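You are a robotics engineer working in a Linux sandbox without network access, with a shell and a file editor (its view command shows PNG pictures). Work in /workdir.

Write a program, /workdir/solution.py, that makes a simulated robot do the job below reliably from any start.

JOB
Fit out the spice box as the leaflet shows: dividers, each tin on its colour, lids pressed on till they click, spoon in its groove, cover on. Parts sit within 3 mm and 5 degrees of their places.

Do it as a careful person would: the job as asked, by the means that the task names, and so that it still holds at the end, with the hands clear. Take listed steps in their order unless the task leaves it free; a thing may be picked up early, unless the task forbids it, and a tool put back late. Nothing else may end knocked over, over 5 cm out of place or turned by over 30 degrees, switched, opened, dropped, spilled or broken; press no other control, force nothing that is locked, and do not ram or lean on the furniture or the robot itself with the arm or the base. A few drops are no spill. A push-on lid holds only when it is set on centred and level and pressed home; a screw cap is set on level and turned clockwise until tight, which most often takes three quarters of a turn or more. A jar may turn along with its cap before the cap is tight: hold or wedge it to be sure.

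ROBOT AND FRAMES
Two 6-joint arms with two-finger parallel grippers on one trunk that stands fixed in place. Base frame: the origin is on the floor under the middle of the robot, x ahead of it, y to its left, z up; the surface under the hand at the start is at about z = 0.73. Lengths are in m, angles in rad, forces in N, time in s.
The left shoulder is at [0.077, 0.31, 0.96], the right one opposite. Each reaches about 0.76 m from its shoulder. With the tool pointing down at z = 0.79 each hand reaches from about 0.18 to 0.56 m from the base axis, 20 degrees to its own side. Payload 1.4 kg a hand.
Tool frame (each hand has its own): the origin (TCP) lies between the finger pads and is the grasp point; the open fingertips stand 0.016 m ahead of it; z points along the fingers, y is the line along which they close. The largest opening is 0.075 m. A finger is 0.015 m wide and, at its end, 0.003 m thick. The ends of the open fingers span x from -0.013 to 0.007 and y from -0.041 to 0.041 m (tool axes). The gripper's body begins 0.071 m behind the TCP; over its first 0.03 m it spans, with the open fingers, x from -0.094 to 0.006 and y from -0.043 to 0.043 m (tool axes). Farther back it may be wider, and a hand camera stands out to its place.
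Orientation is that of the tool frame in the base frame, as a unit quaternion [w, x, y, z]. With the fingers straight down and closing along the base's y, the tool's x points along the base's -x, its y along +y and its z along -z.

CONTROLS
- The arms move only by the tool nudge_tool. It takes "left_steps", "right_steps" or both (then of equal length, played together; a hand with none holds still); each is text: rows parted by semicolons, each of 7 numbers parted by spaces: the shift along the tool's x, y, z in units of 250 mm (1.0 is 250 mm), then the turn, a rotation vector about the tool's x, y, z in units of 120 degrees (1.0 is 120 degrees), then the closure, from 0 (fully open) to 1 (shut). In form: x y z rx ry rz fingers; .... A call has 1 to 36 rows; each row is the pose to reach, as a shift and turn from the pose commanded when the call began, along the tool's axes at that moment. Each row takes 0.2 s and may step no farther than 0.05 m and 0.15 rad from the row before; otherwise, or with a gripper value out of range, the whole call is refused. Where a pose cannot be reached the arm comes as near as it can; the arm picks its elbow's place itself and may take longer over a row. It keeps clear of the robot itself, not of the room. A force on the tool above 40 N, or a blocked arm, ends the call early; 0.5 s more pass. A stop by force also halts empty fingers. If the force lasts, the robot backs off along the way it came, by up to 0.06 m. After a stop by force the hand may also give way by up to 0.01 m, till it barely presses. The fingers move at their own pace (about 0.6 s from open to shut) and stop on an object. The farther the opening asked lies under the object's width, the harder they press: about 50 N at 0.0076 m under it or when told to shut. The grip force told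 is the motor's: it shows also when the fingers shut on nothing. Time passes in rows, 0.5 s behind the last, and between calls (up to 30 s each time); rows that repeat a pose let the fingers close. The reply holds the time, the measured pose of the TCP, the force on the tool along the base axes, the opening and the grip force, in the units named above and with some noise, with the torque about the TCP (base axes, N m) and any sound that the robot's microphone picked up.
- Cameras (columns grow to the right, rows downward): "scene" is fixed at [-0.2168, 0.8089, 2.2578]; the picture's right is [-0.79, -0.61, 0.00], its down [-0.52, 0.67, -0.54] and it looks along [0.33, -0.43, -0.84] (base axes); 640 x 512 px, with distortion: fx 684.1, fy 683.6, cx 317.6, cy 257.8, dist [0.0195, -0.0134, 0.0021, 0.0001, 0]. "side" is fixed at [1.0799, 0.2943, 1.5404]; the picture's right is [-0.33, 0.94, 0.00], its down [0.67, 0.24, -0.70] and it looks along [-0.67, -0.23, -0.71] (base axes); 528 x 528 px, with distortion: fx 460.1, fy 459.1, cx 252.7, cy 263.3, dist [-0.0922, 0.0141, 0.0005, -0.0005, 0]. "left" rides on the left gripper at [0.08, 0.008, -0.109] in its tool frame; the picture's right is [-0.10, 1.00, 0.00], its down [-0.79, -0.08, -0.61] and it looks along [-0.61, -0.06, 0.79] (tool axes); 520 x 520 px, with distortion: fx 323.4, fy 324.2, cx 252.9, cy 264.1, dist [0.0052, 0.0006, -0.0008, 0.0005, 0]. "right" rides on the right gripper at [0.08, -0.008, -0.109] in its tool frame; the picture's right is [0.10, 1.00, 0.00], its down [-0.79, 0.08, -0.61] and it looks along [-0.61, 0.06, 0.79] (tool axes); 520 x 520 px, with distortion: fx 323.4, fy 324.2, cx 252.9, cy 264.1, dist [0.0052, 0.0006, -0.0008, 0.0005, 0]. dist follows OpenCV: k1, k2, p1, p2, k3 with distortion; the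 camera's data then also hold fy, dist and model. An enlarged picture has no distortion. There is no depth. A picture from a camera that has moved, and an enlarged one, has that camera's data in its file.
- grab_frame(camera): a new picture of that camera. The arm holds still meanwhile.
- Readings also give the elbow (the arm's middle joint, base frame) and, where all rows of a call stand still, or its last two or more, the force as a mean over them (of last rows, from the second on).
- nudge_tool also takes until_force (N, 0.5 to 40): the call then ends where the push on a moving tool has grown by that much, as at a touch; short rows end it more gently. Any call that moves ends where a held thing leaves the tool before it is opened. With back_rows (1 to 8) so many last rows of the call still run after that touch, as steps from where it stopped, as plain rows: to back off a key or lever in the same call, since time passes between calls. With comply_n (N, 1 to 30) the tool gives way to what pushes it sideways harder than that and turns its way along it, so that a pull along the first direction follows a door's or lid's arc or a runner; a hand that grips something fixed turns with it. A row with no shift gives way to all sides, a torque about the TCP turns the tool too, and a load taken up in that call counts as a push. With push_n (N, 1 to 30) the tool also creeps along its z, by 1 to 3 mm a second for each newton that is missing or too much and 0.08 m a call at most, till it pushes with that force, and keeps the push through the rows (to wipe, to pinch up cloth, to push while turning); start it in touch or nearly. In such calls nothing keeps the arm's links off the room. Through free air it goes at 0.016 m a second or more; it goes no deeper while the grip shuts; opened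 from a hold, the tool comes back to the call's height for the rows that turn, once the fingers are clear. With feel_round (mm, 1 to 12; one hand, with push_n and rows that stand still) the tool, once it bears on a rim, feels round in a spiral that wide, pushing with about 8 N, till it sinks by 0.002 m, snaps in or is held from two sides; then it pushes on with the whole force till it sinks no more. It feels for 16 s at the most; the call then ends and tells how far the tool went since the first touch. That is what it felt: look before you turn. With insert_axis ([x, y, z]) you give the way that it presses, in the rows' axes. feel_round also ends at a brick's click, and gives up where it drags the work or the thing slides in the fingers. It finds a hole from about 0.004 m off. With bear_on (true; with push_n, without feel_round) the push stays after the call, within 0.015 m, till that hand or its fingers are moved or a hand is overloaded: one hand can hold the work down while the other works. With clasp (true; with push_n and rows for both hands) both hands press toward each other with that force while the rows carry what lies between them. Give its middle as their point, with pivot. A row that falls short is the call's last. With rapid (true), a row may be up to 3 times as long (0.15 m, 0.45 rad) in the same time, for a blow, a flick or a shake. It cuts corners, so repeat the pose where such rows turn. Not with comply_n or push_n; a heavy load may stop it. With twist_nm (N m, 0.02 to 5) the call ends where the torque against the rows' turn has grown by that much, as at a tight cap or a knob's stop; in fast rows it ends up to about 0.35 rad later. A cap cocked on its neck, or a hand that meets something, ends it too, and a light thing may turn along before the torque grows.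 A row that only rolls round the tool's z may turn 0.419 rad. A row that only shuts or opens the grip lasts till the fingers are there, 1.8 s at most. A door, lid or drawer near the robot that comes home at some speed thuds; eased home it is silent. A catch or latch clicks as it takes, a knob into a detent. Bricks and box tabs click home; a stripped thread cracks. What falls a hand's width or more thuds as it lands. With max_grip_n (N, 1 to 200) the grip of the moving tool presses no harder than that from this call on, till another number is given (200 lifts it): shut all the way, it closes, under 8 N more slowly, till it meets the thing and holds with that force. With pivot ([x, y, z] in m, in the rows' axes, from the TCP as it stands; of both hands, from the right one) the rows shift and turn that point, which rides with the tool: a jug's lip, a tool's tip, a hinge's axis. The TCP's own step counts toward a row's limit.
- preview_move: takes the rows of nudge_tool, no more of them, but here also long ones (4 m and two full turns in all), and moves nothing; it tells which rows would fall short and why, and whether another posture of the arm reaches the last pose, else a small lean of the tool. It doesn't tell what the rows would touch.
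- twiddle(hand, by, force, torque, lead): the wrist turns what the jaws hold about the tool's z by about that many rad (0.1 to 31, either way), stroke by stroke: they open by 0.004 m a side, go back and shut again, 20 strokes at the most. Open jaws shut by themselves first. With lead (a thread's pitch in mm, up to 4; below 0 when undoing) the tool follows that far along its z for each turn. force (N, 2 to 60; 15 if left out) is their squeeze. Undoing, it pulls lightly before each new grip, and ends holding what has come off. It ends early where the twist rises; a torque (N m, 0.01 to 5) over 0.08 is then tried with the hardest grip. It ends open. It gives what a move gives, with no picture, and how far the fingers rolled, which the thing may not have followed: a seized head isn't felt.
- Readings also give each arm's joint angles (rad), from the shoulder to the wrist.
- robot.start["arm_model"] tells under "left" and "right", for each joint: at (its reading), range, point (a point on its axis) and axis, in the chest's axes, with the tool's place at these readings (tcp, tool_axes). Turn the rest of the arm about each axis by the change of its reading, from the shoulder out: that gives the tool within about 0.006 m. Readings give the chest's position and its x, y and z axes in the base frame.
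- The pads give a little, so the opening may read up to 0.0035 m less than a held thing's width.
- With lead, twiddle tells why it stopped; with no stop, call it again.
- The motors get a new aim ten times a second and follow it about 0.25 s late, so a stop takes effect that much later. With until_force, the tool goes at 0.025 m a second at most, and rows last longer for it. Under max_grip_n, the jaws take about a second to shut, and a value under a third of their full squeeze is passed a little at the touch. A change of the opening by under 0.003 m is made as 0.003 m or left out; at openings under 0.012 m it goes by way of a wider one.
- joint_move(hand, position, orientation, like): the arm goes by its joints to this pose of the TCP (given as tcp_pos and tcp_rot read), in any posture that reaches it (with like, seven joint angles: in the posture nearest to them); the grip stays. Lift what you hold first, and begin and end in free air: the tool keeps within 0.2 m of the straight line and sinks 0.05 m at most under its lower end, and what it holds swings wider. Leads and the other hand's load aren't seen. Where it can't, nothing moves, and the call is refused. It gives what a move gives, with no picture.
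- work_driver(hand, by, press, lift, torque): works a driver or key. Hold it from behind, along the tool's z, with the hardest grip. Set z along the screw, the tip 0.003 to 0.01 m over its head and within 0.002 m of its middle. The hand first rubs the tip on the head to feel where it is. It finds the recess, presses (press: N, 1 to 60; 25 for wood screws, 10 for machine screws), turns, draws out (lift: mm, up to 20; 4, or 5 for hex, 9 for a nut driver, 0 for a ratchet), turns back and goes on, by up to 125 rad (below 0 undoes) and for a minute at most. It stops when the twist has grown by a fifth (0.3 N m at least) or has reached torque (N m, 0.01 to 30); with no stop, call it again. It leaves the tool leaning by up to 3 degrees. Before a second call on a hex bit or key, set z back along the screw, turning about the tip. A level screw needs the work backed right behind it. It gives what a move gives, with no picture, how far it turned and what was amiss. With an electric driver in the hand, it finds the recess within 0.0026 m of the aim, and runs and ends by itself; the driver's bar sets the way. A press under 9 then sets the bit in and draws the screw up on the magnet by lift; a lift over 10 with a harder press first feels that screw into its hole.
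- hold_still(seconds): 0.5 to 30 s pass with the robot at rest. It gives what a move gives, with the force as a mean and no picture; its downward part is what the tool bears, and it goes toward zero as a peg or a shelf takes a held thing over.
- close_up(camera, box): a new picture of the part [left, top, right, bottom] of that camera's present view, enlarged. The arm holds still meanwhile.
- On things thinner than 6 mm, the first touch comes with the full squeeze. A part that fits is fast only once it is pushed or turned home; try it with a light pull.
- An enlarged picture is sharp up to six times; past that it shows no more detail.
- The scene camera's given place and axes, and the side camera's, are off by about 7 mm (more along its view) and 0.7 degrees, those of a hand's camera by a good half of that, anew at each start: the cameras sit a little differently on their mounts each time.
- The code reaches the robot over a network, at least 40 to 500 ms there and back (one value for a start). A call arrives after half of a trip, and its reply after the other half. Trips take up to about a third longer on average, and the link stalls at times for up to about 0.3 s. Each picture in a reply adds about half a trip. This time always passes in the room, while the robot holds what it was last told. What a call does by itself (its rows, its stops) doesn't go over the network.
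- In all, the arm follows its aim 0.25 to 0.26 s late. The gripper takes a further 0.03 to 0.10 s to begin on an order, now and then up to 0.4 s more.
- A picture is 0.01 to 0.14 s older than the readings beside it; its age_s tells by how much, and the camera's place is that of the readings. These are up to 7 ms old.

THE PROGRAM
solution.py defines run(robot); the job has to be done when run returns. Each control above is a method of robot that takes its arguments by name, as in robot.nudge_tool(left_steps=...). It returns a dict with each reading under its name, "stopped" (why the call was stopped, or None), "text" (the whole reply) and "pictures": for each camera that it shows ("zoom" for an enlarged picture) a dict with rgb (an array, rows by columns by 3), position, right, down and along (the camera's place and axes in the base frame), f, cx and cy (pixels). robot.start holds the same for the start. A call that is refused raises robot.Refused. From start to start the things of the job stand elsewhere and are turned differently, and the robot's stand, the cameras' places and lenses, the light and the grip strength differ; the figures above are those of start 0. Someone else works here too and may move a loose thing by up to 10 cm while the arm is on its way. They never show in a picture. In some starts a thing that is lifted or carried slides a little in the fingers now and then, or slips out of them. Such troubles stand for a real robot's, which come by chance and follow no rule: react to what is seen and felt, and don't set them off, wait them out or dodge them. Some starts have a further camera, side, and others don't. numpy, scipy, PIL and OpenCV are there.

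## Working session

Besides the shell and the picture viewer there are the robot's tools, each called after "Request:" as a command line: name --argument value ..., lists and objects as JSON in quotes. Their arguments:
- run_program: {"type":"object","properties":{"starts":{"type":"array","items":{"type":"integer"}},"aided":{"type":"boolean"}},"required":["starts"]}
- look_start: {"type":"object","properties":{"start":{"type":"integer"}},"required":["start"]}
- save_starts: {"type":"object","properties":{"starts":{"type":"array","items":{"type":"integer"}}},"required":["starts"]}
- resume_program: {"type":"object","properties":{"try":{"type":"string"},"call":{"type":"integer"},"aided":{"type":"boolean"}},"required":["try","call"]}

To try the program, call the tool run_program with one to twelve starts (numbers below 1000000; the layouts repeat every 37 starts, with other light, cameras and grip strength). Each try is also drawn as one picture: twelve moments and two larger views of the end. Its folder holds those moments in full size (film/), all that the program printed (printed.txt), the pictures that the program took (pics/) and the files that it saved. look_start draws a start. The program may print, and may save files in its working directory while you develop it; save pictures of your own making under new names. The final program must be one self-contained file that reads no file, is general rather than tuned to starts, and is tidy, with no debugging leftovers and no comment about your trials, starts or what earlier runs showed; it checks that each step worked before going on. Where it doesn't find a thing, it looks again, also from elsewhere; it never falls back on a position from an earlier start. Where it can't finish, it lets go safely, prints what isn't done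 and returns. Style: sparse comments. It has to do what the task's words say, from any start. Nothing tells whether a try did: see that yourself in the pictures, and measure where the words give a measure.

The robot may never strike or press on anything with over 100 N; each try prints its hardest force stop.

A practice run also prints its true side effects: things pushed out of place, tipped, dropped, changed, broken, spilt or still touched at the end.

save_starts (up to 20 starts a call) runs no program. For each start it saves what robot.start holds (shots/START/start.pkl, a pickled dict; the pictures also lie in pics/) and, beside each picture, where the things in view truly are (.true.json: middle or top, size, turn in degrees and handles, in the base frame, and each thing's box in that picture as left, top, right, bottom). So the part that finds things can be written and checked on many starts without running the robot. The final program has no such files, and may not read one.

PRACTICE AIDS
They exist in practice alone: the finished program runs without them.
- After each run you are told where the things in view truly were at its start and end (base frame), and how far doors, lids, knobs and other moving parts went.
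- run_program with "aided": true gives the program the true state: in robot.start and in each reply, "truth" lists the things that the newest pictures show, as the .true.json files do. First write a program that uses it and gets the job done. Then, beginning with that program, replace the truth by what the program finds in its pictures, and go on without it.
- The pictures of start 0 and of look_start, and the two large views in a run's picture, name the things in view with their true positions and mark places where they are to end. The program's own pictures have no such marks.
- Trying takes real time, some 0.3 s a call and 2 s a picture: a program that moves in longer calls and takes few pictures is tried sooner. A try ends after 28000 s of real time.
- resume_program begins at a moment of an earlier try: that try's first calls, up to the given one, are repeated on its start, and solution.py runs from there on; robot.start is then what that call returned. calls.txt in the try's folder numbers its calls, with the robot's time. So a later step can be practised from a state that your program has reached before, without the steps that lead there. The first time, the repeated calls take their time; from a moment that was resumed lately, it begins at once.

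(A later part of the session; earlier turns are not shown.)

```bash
a=s.index('def divider_grasps'); b=s.index('def strain')
s=s[:a]+'''def grasps_for(thing):
    if thing.kind == "divider":
        best = 0.072 - thing.radius
        return [Grasp(x, 0.004, 0, lean, 0.005, 0.019, 25 * abs(x - best) + 4 * lean ** 2) for lean in LEANS[1:-4]
                for x in best + np.arange(-0.05, 0.021, 0.01) if abs(x) < 0.7 * thing.radius]
    if thing.kind == "tin":
        return [Grasp(0, 0.0305, 0, lean, 0.047, 0.066) for lean in LEANS]
    if thing.kind == "lid":
        return [Grasp(0, 0.0112, 0, lean, 0.0143, 0.032) for lean in LEANS]
    if thing.kind == "spoon":
        return [Grasp(x, 0, yaw, lean, 0.006, 0.022, 20 * abs(x - 0.005))
                for x in (-0.015, -0.005, 0.005, 0.015) for yaw in turns(2) for lean in LEANS[:-3]]
    return [Grasp(0, 0.0555, yaw, lean, 0.0224, 0.045, 4 * lean ** 2) for yaw in turns(18) for lean in LEANS[2:-4]]


def lookouts(world, arm, point):
    """Two poses from which an arm sees this point of the table from different sides."""
    bearing, found = np.arctan2(*(point[:2] - arm.chain.base)[::-1]), []
    for side in (0.45, -0.45):
        poses = [gazing(arm, point, pointing(bearing + side * share, lean), 0.33)
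                 for lean in sorted(np.arange(-0.4, 0.8, 0.1), key=abs) for share in (1, 0.4)]
        found += [T for T in poses if T[2, 3] > TABLE + 0.14 and T[0, 3] > 0.22 and world.headroom(T) > 0.03
                  and strain(arm, T, 0) < 0.5][:1]
    return found


'''+s[b:]
s=s.replace("self.source, self.target = picks[k][1], places[k][1]","self.source, self.target, self.final = picks[k][1], places[k][1], False")
s=s.replace("self.base.T @ self.seat","self.box.T @ self.seat")
open('src/grasps.py','w').write(s)
sub('src/plan0.py','''

def survey_pose''','''WATCH = {"left": (0.29, 0.47, 1.05), "right": (0.28, -0.28, 1.05)}
SEARCH = [(0.33, 0.42), (0.52, 0.42), (0.3, 0.15), (0.5, 0.15), (0.3, -0.08), (0.55, -0.08), (0.3, -0.3), (0.58, -0.3)]


def survey_pose''')
sub('src/plan0.py','''def gazing(''','''def watch_pose(arm, point):
    eye = np.array(WATCH[arm.name])
    way = point - eye
    R = pointing(np.arctan2(way[1], way[0]), np.arctan2(np.hypot(*way[:2]), -way[2]) - 0.32)
    return frame(eye - R @ arm.mount[:3, 3], R)


def gazing(''')
s=open('devkit.py').read()
s=s.replace("if k not in('T','done','riders','home') or","if k not in('T','done','riders','last','tin','fast','tries') and not (a.kind=='lid' and k in('seat','name')) or")
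s=s.replace("    for t in J.world.things:\n        if isinstance(t.riders,list): t.riders=dict(t.riders)\n","")
s=s.replace("    job.debug=None\n","    job.debug=None\n    if job.trip is not None: job.trip.views=None\n    job.__dict__.pop('after',None)\n")
s=s.replace("    else: refresh(J)\n","    else: refresh(J)\n    job.Job.after=lambda s,t: t.done and checkpoint(s,t.kind[0]+str(s.world.parts.index(t)))\n")
s+='''
def note(*words): print(*words,file=open('notes.txt','a'))
def snap(job,fits):
    import cv2
    from core import apply
    ims={}
    for f in fits:
        k=0
        for t in getattr(f,'traces',[]):
            im=ims.setdefault(id(t.view),np.ascontiguousarray((255*(t.view.img[:,:,::-1]/255)**.75).astype(np.uint8)))
            g=f.good[k:k+len(t.P)] if f.count else np.zeros(len(t.P),bool); k+=len(t.P)
            uv=t.view.project(apply(f.T,t.P)) if f is fits[-1] else t.uv
            for (u,v),ok in zip(np.rint(uv).astype(int),g):
                if 0<=v<im.shape[0] and 0<=u<im.shape[1]: im[v,u]=((0,255,0) if ok else (255,0,255)) if f is fits[-1] else ((255,255,0) if ok else (0,0,255))
    if ims: cv2.imwrite('d%04d.png'%job.link.robot.count(),np.hstack([cv2.resize(i,(520,520)) for i in ims.values()]))
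'''
open('devkit.py','w').write(s)
E
cat > pipeline.py <<'E'
import sys; sys.path.insert(0,'/workdir')
from devkit import *
from job import *
@harness
def run(R):
    J=begin(R)
    J.work()
    for a in J.arms: J.park(a)
    print('ALL DONE')
E
cp pipeline.py solution.py; mkdir -p ck_old; mv ck/* ck_old/; rm tmp/dry*.pkl
python - <<'E'
s=open('/workdir/dry.py').read()
s=s.replace("sorted(W.tins.values(),key=lambda t:'black' in t.name)","sorted(W.tins,key=lambda t:'black' in t.name)")
s=s.replace("def beg(R): J.link.robot=R; devkit.refresh(J); return J","def beg(R): J.link.robot=R; devkit.refresh(J); Job.after=lambda *a:None; return J")
s=s.replace("    os.chdir('/workdir/tmp');","    job.snap=lambda *a:None; os.chdir('/workdir/tmp');")
s=s.replace("(lambda w:w[0][0].upper()+w[1][0]+w[5])","(lambda w:w[0][0].upper()+w[1][0]+w[5])")
open('/workdir/dry.py','w').write(s)
E
./py dry.py 0; grep TROUBLE tmp/notes.txt | head
```

```text
0 ALL DONE
lon:Lf0 sho:Lf15 sho:Lf15 red:Rr5 red:Lf25 yel:Lf20 gre:Lf20 blu:Lf15 bla:Rr5 bla:Lf10 pur:Rr5 pur:Lf10 lid:Rf30 lid:Lf30 lid:Lf15 lid:Rr25 lid:Lf0 lid:Rr5 lid:Lf25 lid:Rr35 lid:Lf-10 spo:Lf0 cov:Lf0 50s/workdir/src/job.py:115: RuntimeWarning: invalid value encountered in sqrt
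  bow = np.sin(np.pi * np.arange(1, len(level) + 1) / len(level)) ** 0.5
```

```bash
cd /workdir && ls && wc -l src/*.py && cat src/job.py
```

```text
__pycache__
aims.py
ck
ck_old
dev0.py
dev1.py
devkit.py
dry.py
dv.py
lg.py
off.py
pics
pipeline.py
py
runs
shots
solution.py
src
src_v1
start0
tmp
  259 src/arm.py
   57 src/calib.py
  142 src/core.py
  102 src/find.py
  211 src/fit.py
   88 src/grasps.py
  543 src/job.py
   80 src/kin.py
   49 src/plan0.py
  165 src/shapes.py
  171 src/things.py
   52 src/tones.py
 1919 total
from calib import *  #dev
from grasps import *  #dev
from plan0 import *  #dev
from devkit import mm, note, snap  #dev

SAFE = TABLE + 0.17
RELAY = 1.2
RIM = 0.007


class Job:
    def __init__(self, robot):
        self.link = Link(robot)
        self.arms = [Arm(self.link, name) for name in ("left", "right")]
        self.world = World()
        self.bare = np.zeros((0, 2))
        self.trip = None
        for thing in self.world.parts:
            thing.grasps = grasps_for(thing)

    def other(self, arm):
        return self.arms[arm is self.arms[0]]

    # Looking round

    def survey(self):
        """Look over the table with both hands, learn the arms' errors from the box, and find the things."""
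        world, views, sightings = self.world, [], []

        def look(arm):
            view = arm.look()
            views.append(view)
            fit = sight_box(view)
            if fit:
                sightings.append((view, inv(view.T) @ fit.T, fit.info))
            return view

        def adjust():
            if not sightings:
                raise Trouble("the box was not found")
            view, seen, _ = max(sightings, key=lambda s: s[2][2, 2])
            T = view.T @ seen
            world.box.put(calibrate(self.arms, sightings, flat(*T[:2, 3], TABLE + FLOOR, yaw_of(T)))[0])
            for view in views:
                view.arm.place(view)

        for arm in self.arms:
            find_mount(arm, [look(arm)])
            arm.closure = 1.0
            for pose in SURVEY[arm.name]:
                arm.move(survey_pose(arm, *pose), rest=3)
                look(arm)
            adjust()
            arm.closure, own = 0.0, []
            for T in calibration_poses(arm, world.box.T[:3, 3], 4):
                arm.move(T, rest=3)
                own.append(look(arm))
            find_mount(arm, own)
            self.park(arm)
        adjust()
        world.find_room(views)
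        plan = Plan(views)
        for thing in [world.cover, world.rack, *sorted(world.tins, key=lambda t: t.colour == "black"),
                      *world.lids, world.spoon]:
            thing.sure = (  #dev
            world.locate(thing, plan)
            )  #dev
        note("survey", [f"{t.name[:3]}{t.sure * 100:.0f}" for t in world.things if hasattr(t, "sure")])  #dev
        self.bare = plan.bare()

    def find(self, thing):
        """Look for a thing anew: first round where it was last, then all over the table."""
        world, views = self.world, []
        free = [arm for arm in self.arms if not arm.holding]
        centres = [] if thing.last is None else [thing.last]
        centres += [np.array([x, y, TABLE]) for x, y in SEARCH]
        for k, centre in enumerate(centres):
            arm = min(free, key=lambda a: np.linalg.norm(a.chain.base - centre[:2]))
            arm.closure, arm.skew = 1.0, np.eye(4)
            if not self.other(arm).holding:
                self.park(self.other(arm))
            for T in lookouts(world, arm, centre):
                self.travel(arm, T)
                views.append(arm.look())
            near = k == 0 and thing.last is not None
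            area = np.repeat(centre[:2], 2) + [-0.14, 0.14, -0.14, 0.14] if near else AREA
            sure = world.locate(thing, Plan(views, area)) if views else 0
            note(" find", thing.name, k, len(views), "%.2f" % sure, "c", self.link.robot.count())  #dev
            if sure:
                return
        raise Trouble(f"the {thing.name} was not found")

    # Moving about

    def park(self, arm):
        arm.skew = np.eye(4)
        if np.linalg.norm(arm.true(arm.aim)[:3, 3] - park_pose(arm)[:3, 3]) > 0.02:
            self.travel(arm, park_pose(arm))

    def watch(self, arm):
        """Have an idle arm look at the box from its own side."""
        T = watch_pose(arm, self.world.box.T[:3, 3])
        if np.linalg.norm(untwist(inv(arm.true(arm.aim)) @ T)) > 0.08:
            arm.closure, arm.skew = 0.0, np.eye(4)
            self.travel(arm, T)

    def travel(self, arm, T):
        """To T by way of the safe height, round the leaflet."""
        start = arm.true(arm.aim)
        path = arm.route(start, T)
        if np.linalg.norm(T[:2, 3] - start[:2, 3]) > 0.04 or np.linalg.norm(untwist(inv(start) @ T)[3:]) > 0.3:
            A, B = (arm.nearest(raised(P, max(SAFE - P[2, 3], 0))) for P in (start, T))
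            level = arm.route(A, B)
            for pull in (0.0, 0.04, 0.08, 0.12, 0.16):
                bow = np.sin(np.pi * np.arange(1, len(level) + 1) / len(level)) ** 0.5
                path = [arm.nearest(flat(-pull * b, 0) @ P) for b, P in zip(bow, level[:-1])] + [B]
                if min(self.world.headroom(P) for P in path) > min(0.015, *map(self.world.headroom, (A, B))) - 0.002:
                    break
            path = arm.route(start, A) + path + arm.route(B, T)
        arm.follow(path + [T] * 2)
        arm.sync()
        if np.linalg.norm(arm.pose()[:3, 3] - T[:3, 3]) > 0.025:
            raise Trouble(f"the {arm.name} arm does not get to its place")

    # Planning

    def efforts(self, thing, T, tight):
        return [efforts(self.world, arm, thing, T, tight) for arm in self.arms]

    def cheapest(self, thing, picks, places):
        return min((Trip(arm, thing, a, b) for arm, a, b in zip(self.arms, picks, places)), key=lambda t: t.cost)

    def plan(self, thing):
        """The next trip: to the thing's seat, or to a spot on the table from where that is easier."""
        box = self.world.box
        inside = np.linalg.norm((inv(box.T @ thing.seat) @ thing.T)[:3, 3]) < 0.009
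        picks, places = self.efforts(thing, thing.T, inside), self.efforts(thing, box.T @ thing.seat, True)
        trip = self.cheapest(thing, picks, picks if inside else places)
        trip.final, total = True, trip.cost
        if total > RELAY + 0.2 and thing.kind != "divider" and not inside:
            for spot in self.spots(thing):
                first = self.cheapest(thing, picks, self.efforts(thing, spot, True))
                second = self.cheapest(thing, self.efforts(thing, spot, False), places)
                if RELAY + first.cost + second.cost < total:
                    trip, total = first, RELAY + first.cost + second.cost
        if not np.isfinite(total):
            raise Trouble(f"the {thing.name} is out of reach")
        turn = yaw_of(inv(box.T @ thing.seat) @ trip.target)
        if len(thing.symmetry) < 3:
            turn = min(thing.symmetry, key=lambda yaw: abs(wrap(yaw - turn)))
        trip.box, trip.seat, trip.inside = box, thing.seat @ flat(0, 0, 0, turn), inside
        return trip

    def spots(self, thing):
        """Free places on the table where a thing can be put down, handy for both arms."""
        world = self.world
        xy = lattice((0.2, -0.25), (0.55, 0.45), 0.01)
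        bare = cKDTree(self.bare)
        xy = xy[[bare.query(p + disc(thing.radius + 0.006, 0.008))[0].max() < 0.005 for p in xy]]
        gap = world.distance(np.column_stack([xy, np.full(len(xy), TABLE + 0.004)]), world.others(thing))
        xy, chosen = xy[gap > thing.radius + 0.02], []
        for wish in ((0.33, 0.02), (0.38, -0.06), (0.33, 0.12), (0.42, 0.0)) if len(xy) else ():
            p = xy[np.argmin(np.linalg.norm(xy - wish, axis=1))]
            if all(np.linalg.norm(p - c) > 0.02 for c in chosen):
                chosen.append(p)
        return [flat(*p, TABLE, yaw) for p in chosen for yaw in (turns(6) if len(thing.symmetry) < 3 else [0])]

    def pair_lids(self):
        """Give each tin the lid that is easiest to bring to it."""
        world = self.world
        seats = [tin.seat @ flat(0, 0, NECK) for tin in world.tins]
        places = [self.efforts(world.lids[0], world.box.T @ seat, True) for seat in seats]
        costs = np.zeros((len(seats), len(seats)))
        for i, lid in enumerate(world.lids):
            if lid.T is not None:
                picks = self.efforts(lid, lid.T, False)
                costs[i] = [min(self.cheapest(lid, picks, p).cost, 4) for p in places]
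        for lid, k in zip(world.lids, linear_sum_assignment(costs)[1]):
            lid.tin, lid.seat, lid.name = world.tins[k], seats[k], f"lid of the {world.tins[k].name}"

    # Taking and leaving

    def sight(self, trip, within):
        """Place anew the thing that the hand is about to take; returns the tool's pose for the grasp."""
        world, thing = self.world, trip.thing
        view, turn = trip.arm.look(), inv(thing.T) @ trip.source
        if thing in world.rack.riders and within > 0.01:
            fit = world.fit(world.rack, world.rack.T, view)
            note(" rack %.2f/%d" % (fit.support, fit.count), mm(untwist(inv(world.rack.T) @ fit.T)))  #dev
            if fit.support < 0.4:
                raise Missing(world.rack)
            world.rack.put(fit.T)
        if thing.kind == "divider":
            fit = Fit([view], thing.shape, thing.T, [0.002, 0.001, 0.0005, 0.003, 0.002, 0.005],
                      world.around(thing, thing.T), [0, 0.002, 0, 0, 0, 0], (0.002, 0.001))
        else:
            fit = world.fit(thing, thing.T, view, within)
        note(" seen %.2f/%d" % (fit.support, fit.count), mm(untwist(inv(thing.T) @ fit.T)), "c", self.link.robot.count())  #dev
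        snap(self, [fit])  #dev
        if fit.support < 0.4:
            raise Missing(thing)
        thing.put(fit.T)
        trip.source = upright(thing.T @ turn, thing.kind == "spoon")
        return trip.source @ trip.grasp.T

    def opening(self, trip, T):
        """As wide an opening as is of use and fits between the things around."""
        for opening in np.linspace(trip.grasp.wide, trip.grasp.loose, 4):
            P, room = hand_points(round(opening, 4))
            if self.world.clearance(apply(T, P), room, trip.thing) > 0.002:
                break
        return opening

    def pick(self, trip):
        world, arm, thing, grasp = self.world, trip.arm, trip.thing, trip.grasp
        T, mate = trip.source @ grasp.T, self.other(arm)
        if min(np.linalg.norm(mate.pose()[:2, 3] - P[:2, 3]) for P in (T, trip.target)) < 0.27 or mate.pose()[2, 3] < 0.96:
            self.park(mate)
        height = max(0.03, TABLE + 0.075 - T[2, 3])
        arm.closure, arm.skew = 1 - self.opening(trip, T) / OPEN, np.eye(4)
        self.travel(arm, arm.nearest(raised(T, height)))
        arm.descend(raised(self.sight(trip, 0.012), -0.002), height - 0.006)
        T = self.sight(trip, 0.004)
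        n = self.link.robot.count()  #dev
        miss = arm.trim(T, [0, 0, 0.01], 0.0013, 0.0015)
        note(" trim", self.link.robot.count() - n, mm(miss))  #dev
        if thing.kind == "spoon":
            arm.slide(-UP * (0.003 + max(-miss[2], 0)), 0.001)
        trip.held = inv(arm.pose()) @ trip.source
        trip.held[1, 3] = 0
        arm.grip(0)
        note(" grip", arm.reading("opening"), arm.reading("grip_force"))  #dev
        if abs(arm.reading("opening") + 0.001 - grasp.width) > 0.0035:
            arm.grip(self.opening(trip, T))
            raise Missing(thing)
        if thing.kind in ("tin", "lid") and not trip.inside:
            self.bare = np.vstack([self.bare, disc(0.035, 0.004) + thing.T[:2, 3]])
        world.take(thing)
        arm.holding = max(grasp.width - 0.005, 0.0015)
        if not trip.inside:
            arm.slide(UP * 0.02, 0.005)

    def let_go(self, trip):
        arm, T = trip.arm, trip.arm.pose()
        trip.thing.put(T @ trip.held)
        arm.holding = 0
        arm.grip(self.opening(trip, T))
        arm.slide(UP * max(0.035, TABLE + 0.095 - T[2, 3]), 0.006)
        arm.sync()

    def put_down(self, trip):
        arm, thing = trip.arm, trip.thing
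        goal, arm.skew = trip.target @ inv(trip.held), np.eye(4)
        self.travel(arm, arm.nearest(raised(goal, 0.055)))
        arm.descend(raised(goal, -0.004), 0.03)
        self.let_go(trip)
        thing.put(flat(*thing.T[:2, 3], TABLE, yaw_of(thing.T)))

    # Watching the work in the box

    def views(self, trip, anew=False):
        """A picture from the working hand and one from the other, each set right by the box.

        At first the working hand tells where the box stands; after that the still one tells how it moves.
        """
        world, box, arm, tin = self.world, self.world.box, trip.arm, trip.thing.tin
        own = arm.look()
        far = self.other(arm).zoom(apply(box.T, lattice((-0.105, -0.11, -0.01), (0.105, 0.075, 0.06), 0.1)))
        for part in gripper_parts(own.opening):
            far.block(apply(own.tool, part), 0.005)
        self.said, self.debug = "", []  #dev

        def sight(view, sigma, search):
            scene = world.scene(*box.load(tin))
            if arm.holding:
                scene.append((trip.thing.shape, own.tool @ trip.held))
            fit = Fit([view], box.outline(tin), box.T, sigma, scene, search)
            self.said += " %.2f/%d " % (fit.support, fit.count) + mm(untwist(inv(box.T) @ fit.T))  #dev
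            self.debug.append(fit)  #dev
            return fit

        def correct(view, fit, lasting=True):
            shift = box.T @ inv(fit.T)
            view.T, view.tool = shift @ view.T, shift @ view.tool
            if lasting:
                view.arm.skew = shift @ view.arm.skew

        if anew:
            fit = sight(own, [0.01, 0.01, 0.004, 0.012, 0.012, 0.05], [0.01, 0.01, 0, 0, 0, 0.05])
        else:
            fit = sight(far, [0.004, 0.004, 0.0004, 0.003, 0.003, 0.03], [0.006, 0.006, 0, 0, 0, 0.04])
        if fit.support < 0.3:
            note(self.said); snap(self, self.debug)  #dev
            raise Missing(box)
        box.put(upright(frame(np.r_[fit.T[:2, 3], box.T[2, 3]], fit.T[:3, :3])))
        correct(own if anew else far, fit, anew)
        if anew:
            correct(far, sight(far, [0.01, 0.01, 0.01, 0.01, 0.01, 0.02], [0.012, 0.012, 0, 0, 0, 0.02]))
        else:
            correct(own, sight(own, [0.001, 0.001, 0.0015, 0.003, 0.003, 0.003], [0.003, 0.003, 0.003, 0, 0, 0]))
        trip.views = own, far
        return own, far

    def observe(self, trip, anew=False):
        """The held thing's pose from its seat."""
        world, thing = self.world, trip.thing
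        views = self.views(trip, anew)
        tool = inv(trip.held)
        pinch = flat(*apply(tool, [0, 0, 0.005]), np.arctan2(-tool[0, 1], tool[1, 1]))
        fit = Fit(views, thing.shape, views[0].tool @ trip.held, [0.004, 0.0006, 0.004, 0.006, 0.06, 0.005],
                  world.scene(), [0.003, 0, 0.005, 0, 0.08, 0], (0.002, 0.0012, 0.0008), 0.03, pinch)
        trip.held = inv(views[0].tool) @ fit.T
        X = inv(world.box.T @ trip.seat) @ fit.T
        snap(self, self.debug + [fit])  #dev
        note("  obs", mm(untwist(X)), "| %.2f/%d" % (fit.support, fit.count), mm(untwist(trip.grasp.T @ trip.held)), "|" + self.said, "| F", trip.arm.reading("wrist_force")[2], "c", self.link.robot.count())  #dev
        return X

    def refit(self, trip, thing):
        """Place anew a tin or a lid that stands in the box."""
        world = self.world
        scene = world.scene(thing, thing.tin)
        if trip.arm.holding:
            scene.append((trip.thing.shape, trip.views[0].tool @ trip.held))
        fit = Fit(trip.views, thing.shape, thing.T, [0.002, 0.002, 0.0005, 0.002, 0.002, 0.001], scene,
                  [0.003, 0.003, 0, 0, 0, 0], (0.002, 0.0012, 0.0008), 0.03)
        if fit.count > 40 and fit.support > 0.45:
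            world.stow(thing, frame(np.r_[fit.T[:2, 3], thing.T[2, 3]], thing.T[:3, :3]))
        self.said += " %.2f/%d:%.1f,%.1f" % (fit.support, fit.count, *(world.offset(thing)[:2, 3] * 1000))  #dev

    def check(self, trip):
        """See where the thing has come to rest, and whether the tins still stand in their places."""
        world, thing = self.world, trip.thing
        guess = inv(world.box.T) @ thing.T
        views = self.views(trip)
        fit = Fit(views, thing.shape, world.box.T @ guess,
                  [0.005, 0.005, 0.005, 0.03, 0.03, 0.05 if len(thing.symmetry) < 3 else 0.001],
                  world.scene(thing), [0.004, 0.004, 0.004, 0, 0, 0], (0.002, 0.0012, 0.0008), 0.03)
        X = inv(world.box.T @ trip.seat) @ fit.T
        snap(self, self.debug + [fit])  #dev
        note("  rests", mm(untwist(X)), "| %.2f/%d" % (fit.support, fit.count), "|" + self.said, "c", self.link.robot.count())  #dev
        if fit.support < 0.25:
            raise Missing(thing)
        level = X[2, 3] < 0.002 and tilt_of(X) < 0.06
        if thing.kind == "lid":
            thing.fast = thing.fast and level
        world.stow(thing, world.box.T @ trip.seat @ (flat(*X[:2, 3], 0, yaw_of(X)) if level else X))
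        thing.done = level and world.placed(thing) and (thing.kind != "lid" or thing.fast)
        self.said = "   others"  #dev
        for tin in world.tins if thing.kind != "cover" else ():
            top = tin.load()[-1]
            if top.done and top is not thing and tin is not thing.tin:
                self.refit(trip, top)
                top.done = world.placed(top)
        note(self.said)  #dev

    # Setting things in

    def hover(self, trip, height):
        if not trip.inside:
            self.travel(trip.arm, trip.arm.nearest(trip.goal(height)))
        self.watch(self.other(trip.arm))
        trip.bias = np.zeros(3)
        return self.observe(trip, True)

    def sway(self, trip, X, rows, sizes):
        """Bring the held thing slowly toward a pose from its seat, while the wrist sways it."""
        arm = trip.arm
        way = untwist(inv(arm.aim) @ arm.order(trip.goal(0, frame(trip.bias) @ X)))
        arm.wiggle([arm.aim @ twist(way * min(1, k / (rows - 4))) for k in range(1, rows + 1)],
                   trip.held[:3, 3], trip.box.T @ trip.seat, sizes)
        return self.observe(trip)

    def lower(self, trip, X, rows=14, sizes=(0.003, 0.003, 0.012)):
        """Sway down to a pose in free air, and learn how far the arm trails."""
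        seen = self.sway(trip, X, rows, sizes)
        trip.bias -= [0.7, 0.7, 0.9] * np.clip(seen[:3, 3] - X[:3, 3], -0.006, 0.006)
        return seen

    def settle(self, trip, X):
        """From X, bring the held thing onto its seat or just over it, as near the middle as the arm can."""
        for attempt in range(6):
            if X[2, 3] < 0.002 and np.hypot(*X[:2, 3]) < 0.0013 + 0.0002 * attempt and abs(yaw_of(X)) < 0.04:
                return
            if X[2, 3] < 0.005:
                trip.arm.slide(UP * (trip.goal(0.006)[2, 3] - trip.arm.true(trip.arm.aim)[2, 3]), 0.003)
            X = self.lower(trip, flat(0, 0, 0.0004))

    def set_divider(self, trip):
        arm, half, bias = trip.arm, trip.thing.radius, np.zeros(3)
        X = self.hover(trip, 0.05)
        if not trip.inside:
            arm.descend(trip.goal(0.031), 0.012)
            X = self.observe(trip)
        for step in range(14):
            target, foot = trip.box.T @ trip.seat, trip.held[:3, 3]
            ends = X[2, 3] + half * X[2, 0] * np.array([-1, 1])
            if ends.max() < 0.0012:
                return
            if ends.max() < 0.0268:
                way = untwist(inv(arm.aim) @ arm.order(trip.goal(max(X[2, 3] - 0.012, -0.005))))
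                arm.wiggle([arm.aim @ twist(way * min(1, k / 9)) for k in range(1, 13)], foot, target, [0.002, 0.002, 0.012])
            else:
                bias -= 0.6 * np.r_[X[:2, 3], yaw_of(X)]
                pitch = np.clip(untwist(X)[4], -0.02, 0.02) * (ends.min() < 0.0265)
                T = trip.goal(0.029 - half * abs(pitch), flat(*bias[:2], 0, bias[2]) @ frame(R=rot([0, pitch, 0])))
                arm.wiggle([arm.order(raised(arm.lag(T), -0.007 * min(1, k / 24))) for k in range(1, 31)],
                           foot, target, [0.0025, 0.005, 0.026])
            X = self.observe(trip)
        raise Trouble(f"the {trip.thing.name} does not go into its slots")

    def set_tin(self, trip):
        X = self.hover(trip, 0.06)
        if not trip.inside:
            self.lower(trip, flat(0, 0, 0.036))
            X = self.lower(trip, flat(0, 0, 0.008), 18)
        self.settle(trip, X)

    def hook(self, trip):
        """Tip the lid a little, so that its low edge finds its way round the tin's neck."""
        arm, tin, seat = trip.arm, trip.thing.tin, trip.box.T @ trip.seat
        inward = np.r_[seat[:2, :2].T @ unit(arm.chain.base - seat[:2, 3]), 0]
        tilt = frame(R=rot(0.07 * np.cross(UP, inward)))
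        for attempt in range(5):
            self.refit(trip, tin)
            note("   tin", self.said.split()[-1])  #dev
            over = flat(*(inv(trip.box.T @ trip.seat) @ tin.T)[:2, 3]) @ frame(0.0012 * inward) @ tilt
            arm.move(trip.goal(0.02, over), 0.01, 0)
            self.lower(trip, raised(over, 0.011), 14, (0.004, 0.004, 0))
            X = self.sway(trip, raised(over, 0.003), 28, (0.004, 0.004, 0))
            if X[2, 3] < RIM - 0.0014:
                return
            arm.slide(UP * 0.025)
            self.observe(trip)
        raise Trouble(f"the {trip.thing.name} does not go on")

    def press(self, trip, limit):
        """Press straight down on the held thing until it clicks, then ease off."""
        arm, force = trip.arm, 0
        rest, self.link.sounds = arm.aim, ""
        for more in (10, 7, 4, 3, 3, 3, 3, 3):
            arm.send([arm.pressing(rest, trip.held[:3, 3], force + more * k / 6) for k in range(1, 7)])
            force += more
            note("  push", force, arm.reading("wrist_force"), self.link.sounds)  #dev
            if self.link.sounds or np.linalg.norm(arm.reading("wrist_force")) > limit:
                break
        arm.send([arm.pressing(rest, trip.held[:3, 3], f) for f in np.linspace(force, 0, 12)])

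    def truth(self, trip):  #dev
        if "truth" not in self.link.last: return  #dev
        r = self.link.call("grab_frame", camera=self.other(trip.arm).name); p = (trip.box.T @ trip.seat)[:2, 3]  #dev
        note("   TRUTH", [(t["name"], t["centre"]) for t in r.get("truth", []) if np.linalg.norm(t["centre"][:2] - p) < 0.02])  #dev

    def set_lid(self, trip):
        lid = trip.thing
        X = self.hover(trip, 0.04)
        if X[2, 3] > RIM - 0.0014 and not lid.fast:
            self.hook(trip)
        for limit in () if lid.fast else (28, 32, 34):
            self.sway(trip, flat(0, 0, 0.001), 16, (0.004, 0.004, 0))
            self.press(trip, limit)
            X = self.observe(trip)
            self.truth(trip)  #dev
            if X[2, 3] < 0.0011 or self.link.sounds and X[2, 3] < 0.002:
                lid.fast = True
                break
        if not lid.fast:
            raise Trouble(f"the {lid.name} does not click")
        if not self.link.sounds: trip.arm.slide(UP * 0.009, 0.002); X = self.observe(trip); self.truth(trip)  #dev
        self.settle(trip, X)

    def set_spoon(self, trip):
        X = self.hover(trip, 0.06)
        if not trip.inside:
            self.lower(trip, flat(0, 0, 0.026))
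            X = self.lower(trip, flat(0, 0, 0.008))
        self.settle(trip, X)

    def set_cover(self, trip):
        X = self.hover(trip, 0.06)
        if not trip.inside:
            self.lower(trip, flat(0, 0, 0.03))
            X = self.lower(trip, flat(0, 0, 0.013))
        for attempt in range(5):
            X = self.sway(trip, flat(0, 0, 0.001 - 0.002 * attempt), 30, (0.004, 0.004, 0.02))
            if X[2, 3] < 0.0012:
                return
        raise Trouble("the cover does not go on")

    # The job

    def step(self, thing):
        """One trip with a thing, or the rest of it."""
        world = self.world
        for lost in (world.box, world.rack if thing in world.rack.riders else thing):
            if lost.T is None and not (lost is thing and self.holding()):
                self.find(lost)
        if not self.holding():
            self.trip = None
            self.trip = trip = self.plan(thing)
            note(thing.name, trip.arm.name, "inside" if trip.inside else "final" if trip.final else "relay", "cost %.2f lean %.0f" % (trip.cost, np.degrees(trip.grasp.lean)), "bend %.2f %.2f" % tuple(trip.arm.chain.bend(trip.arm.posture(T @ trip.grasp.T)) for T in (trip.source, trip.target)), "t", self.link.last["t"], "call", self.link.robot.count())  #dev
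            self.pick(trip)
        if not self.trip.final:
            return self.put_down(self.trip)
        getattr(self, "set_" + thing.kind)(self.trip)
        self.let_go(self.trip)
        self.check(self.trip)

    def holding(self):
        return any(arm.holding for arm in self.arms)

    def recover(self, trouble):
        """Draw the working hand back after something has gone wrong."""
        trip = self.trip
        if isinstance(trouble, Missing):
            self.world.lose(trouble.thing)
        if trip is None:
            return
        arm = trip.arm
        if arm.holding and arm.reading("opening") < arm.holding:
            trip.thing.put(arm.pose() @ trip.held)
            self.world.lose(trip.thing)
            arm.holding = 0
        if not trip.inside or not arm.holding:
            arm.slide(UP * np.clip(TABLE + 0.13 - arm.pose()[2, 3], 0.002, 0.1), 0.006)
            arm.sync()

    def work(self):
        world = self.world
        while world.todo():
            thing = world.todo()[0]
            if self.holding():
                thing = self.trip.thing
            if thing.kind == "lid" and thing.tin is None:
                self.pair_lids()
            thing.tries += 1
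            if thing.tries > 9:
                raise Trouble(f"the {thing.name} could not be put in its place")
            try:
                self.step(thing)
            except Trouble as trouble:
                note("TROUBLE", trouble, "c", self.link.robot.count())  #dev
                self.recover(trouble)
            self.after(thing)  #dev
```

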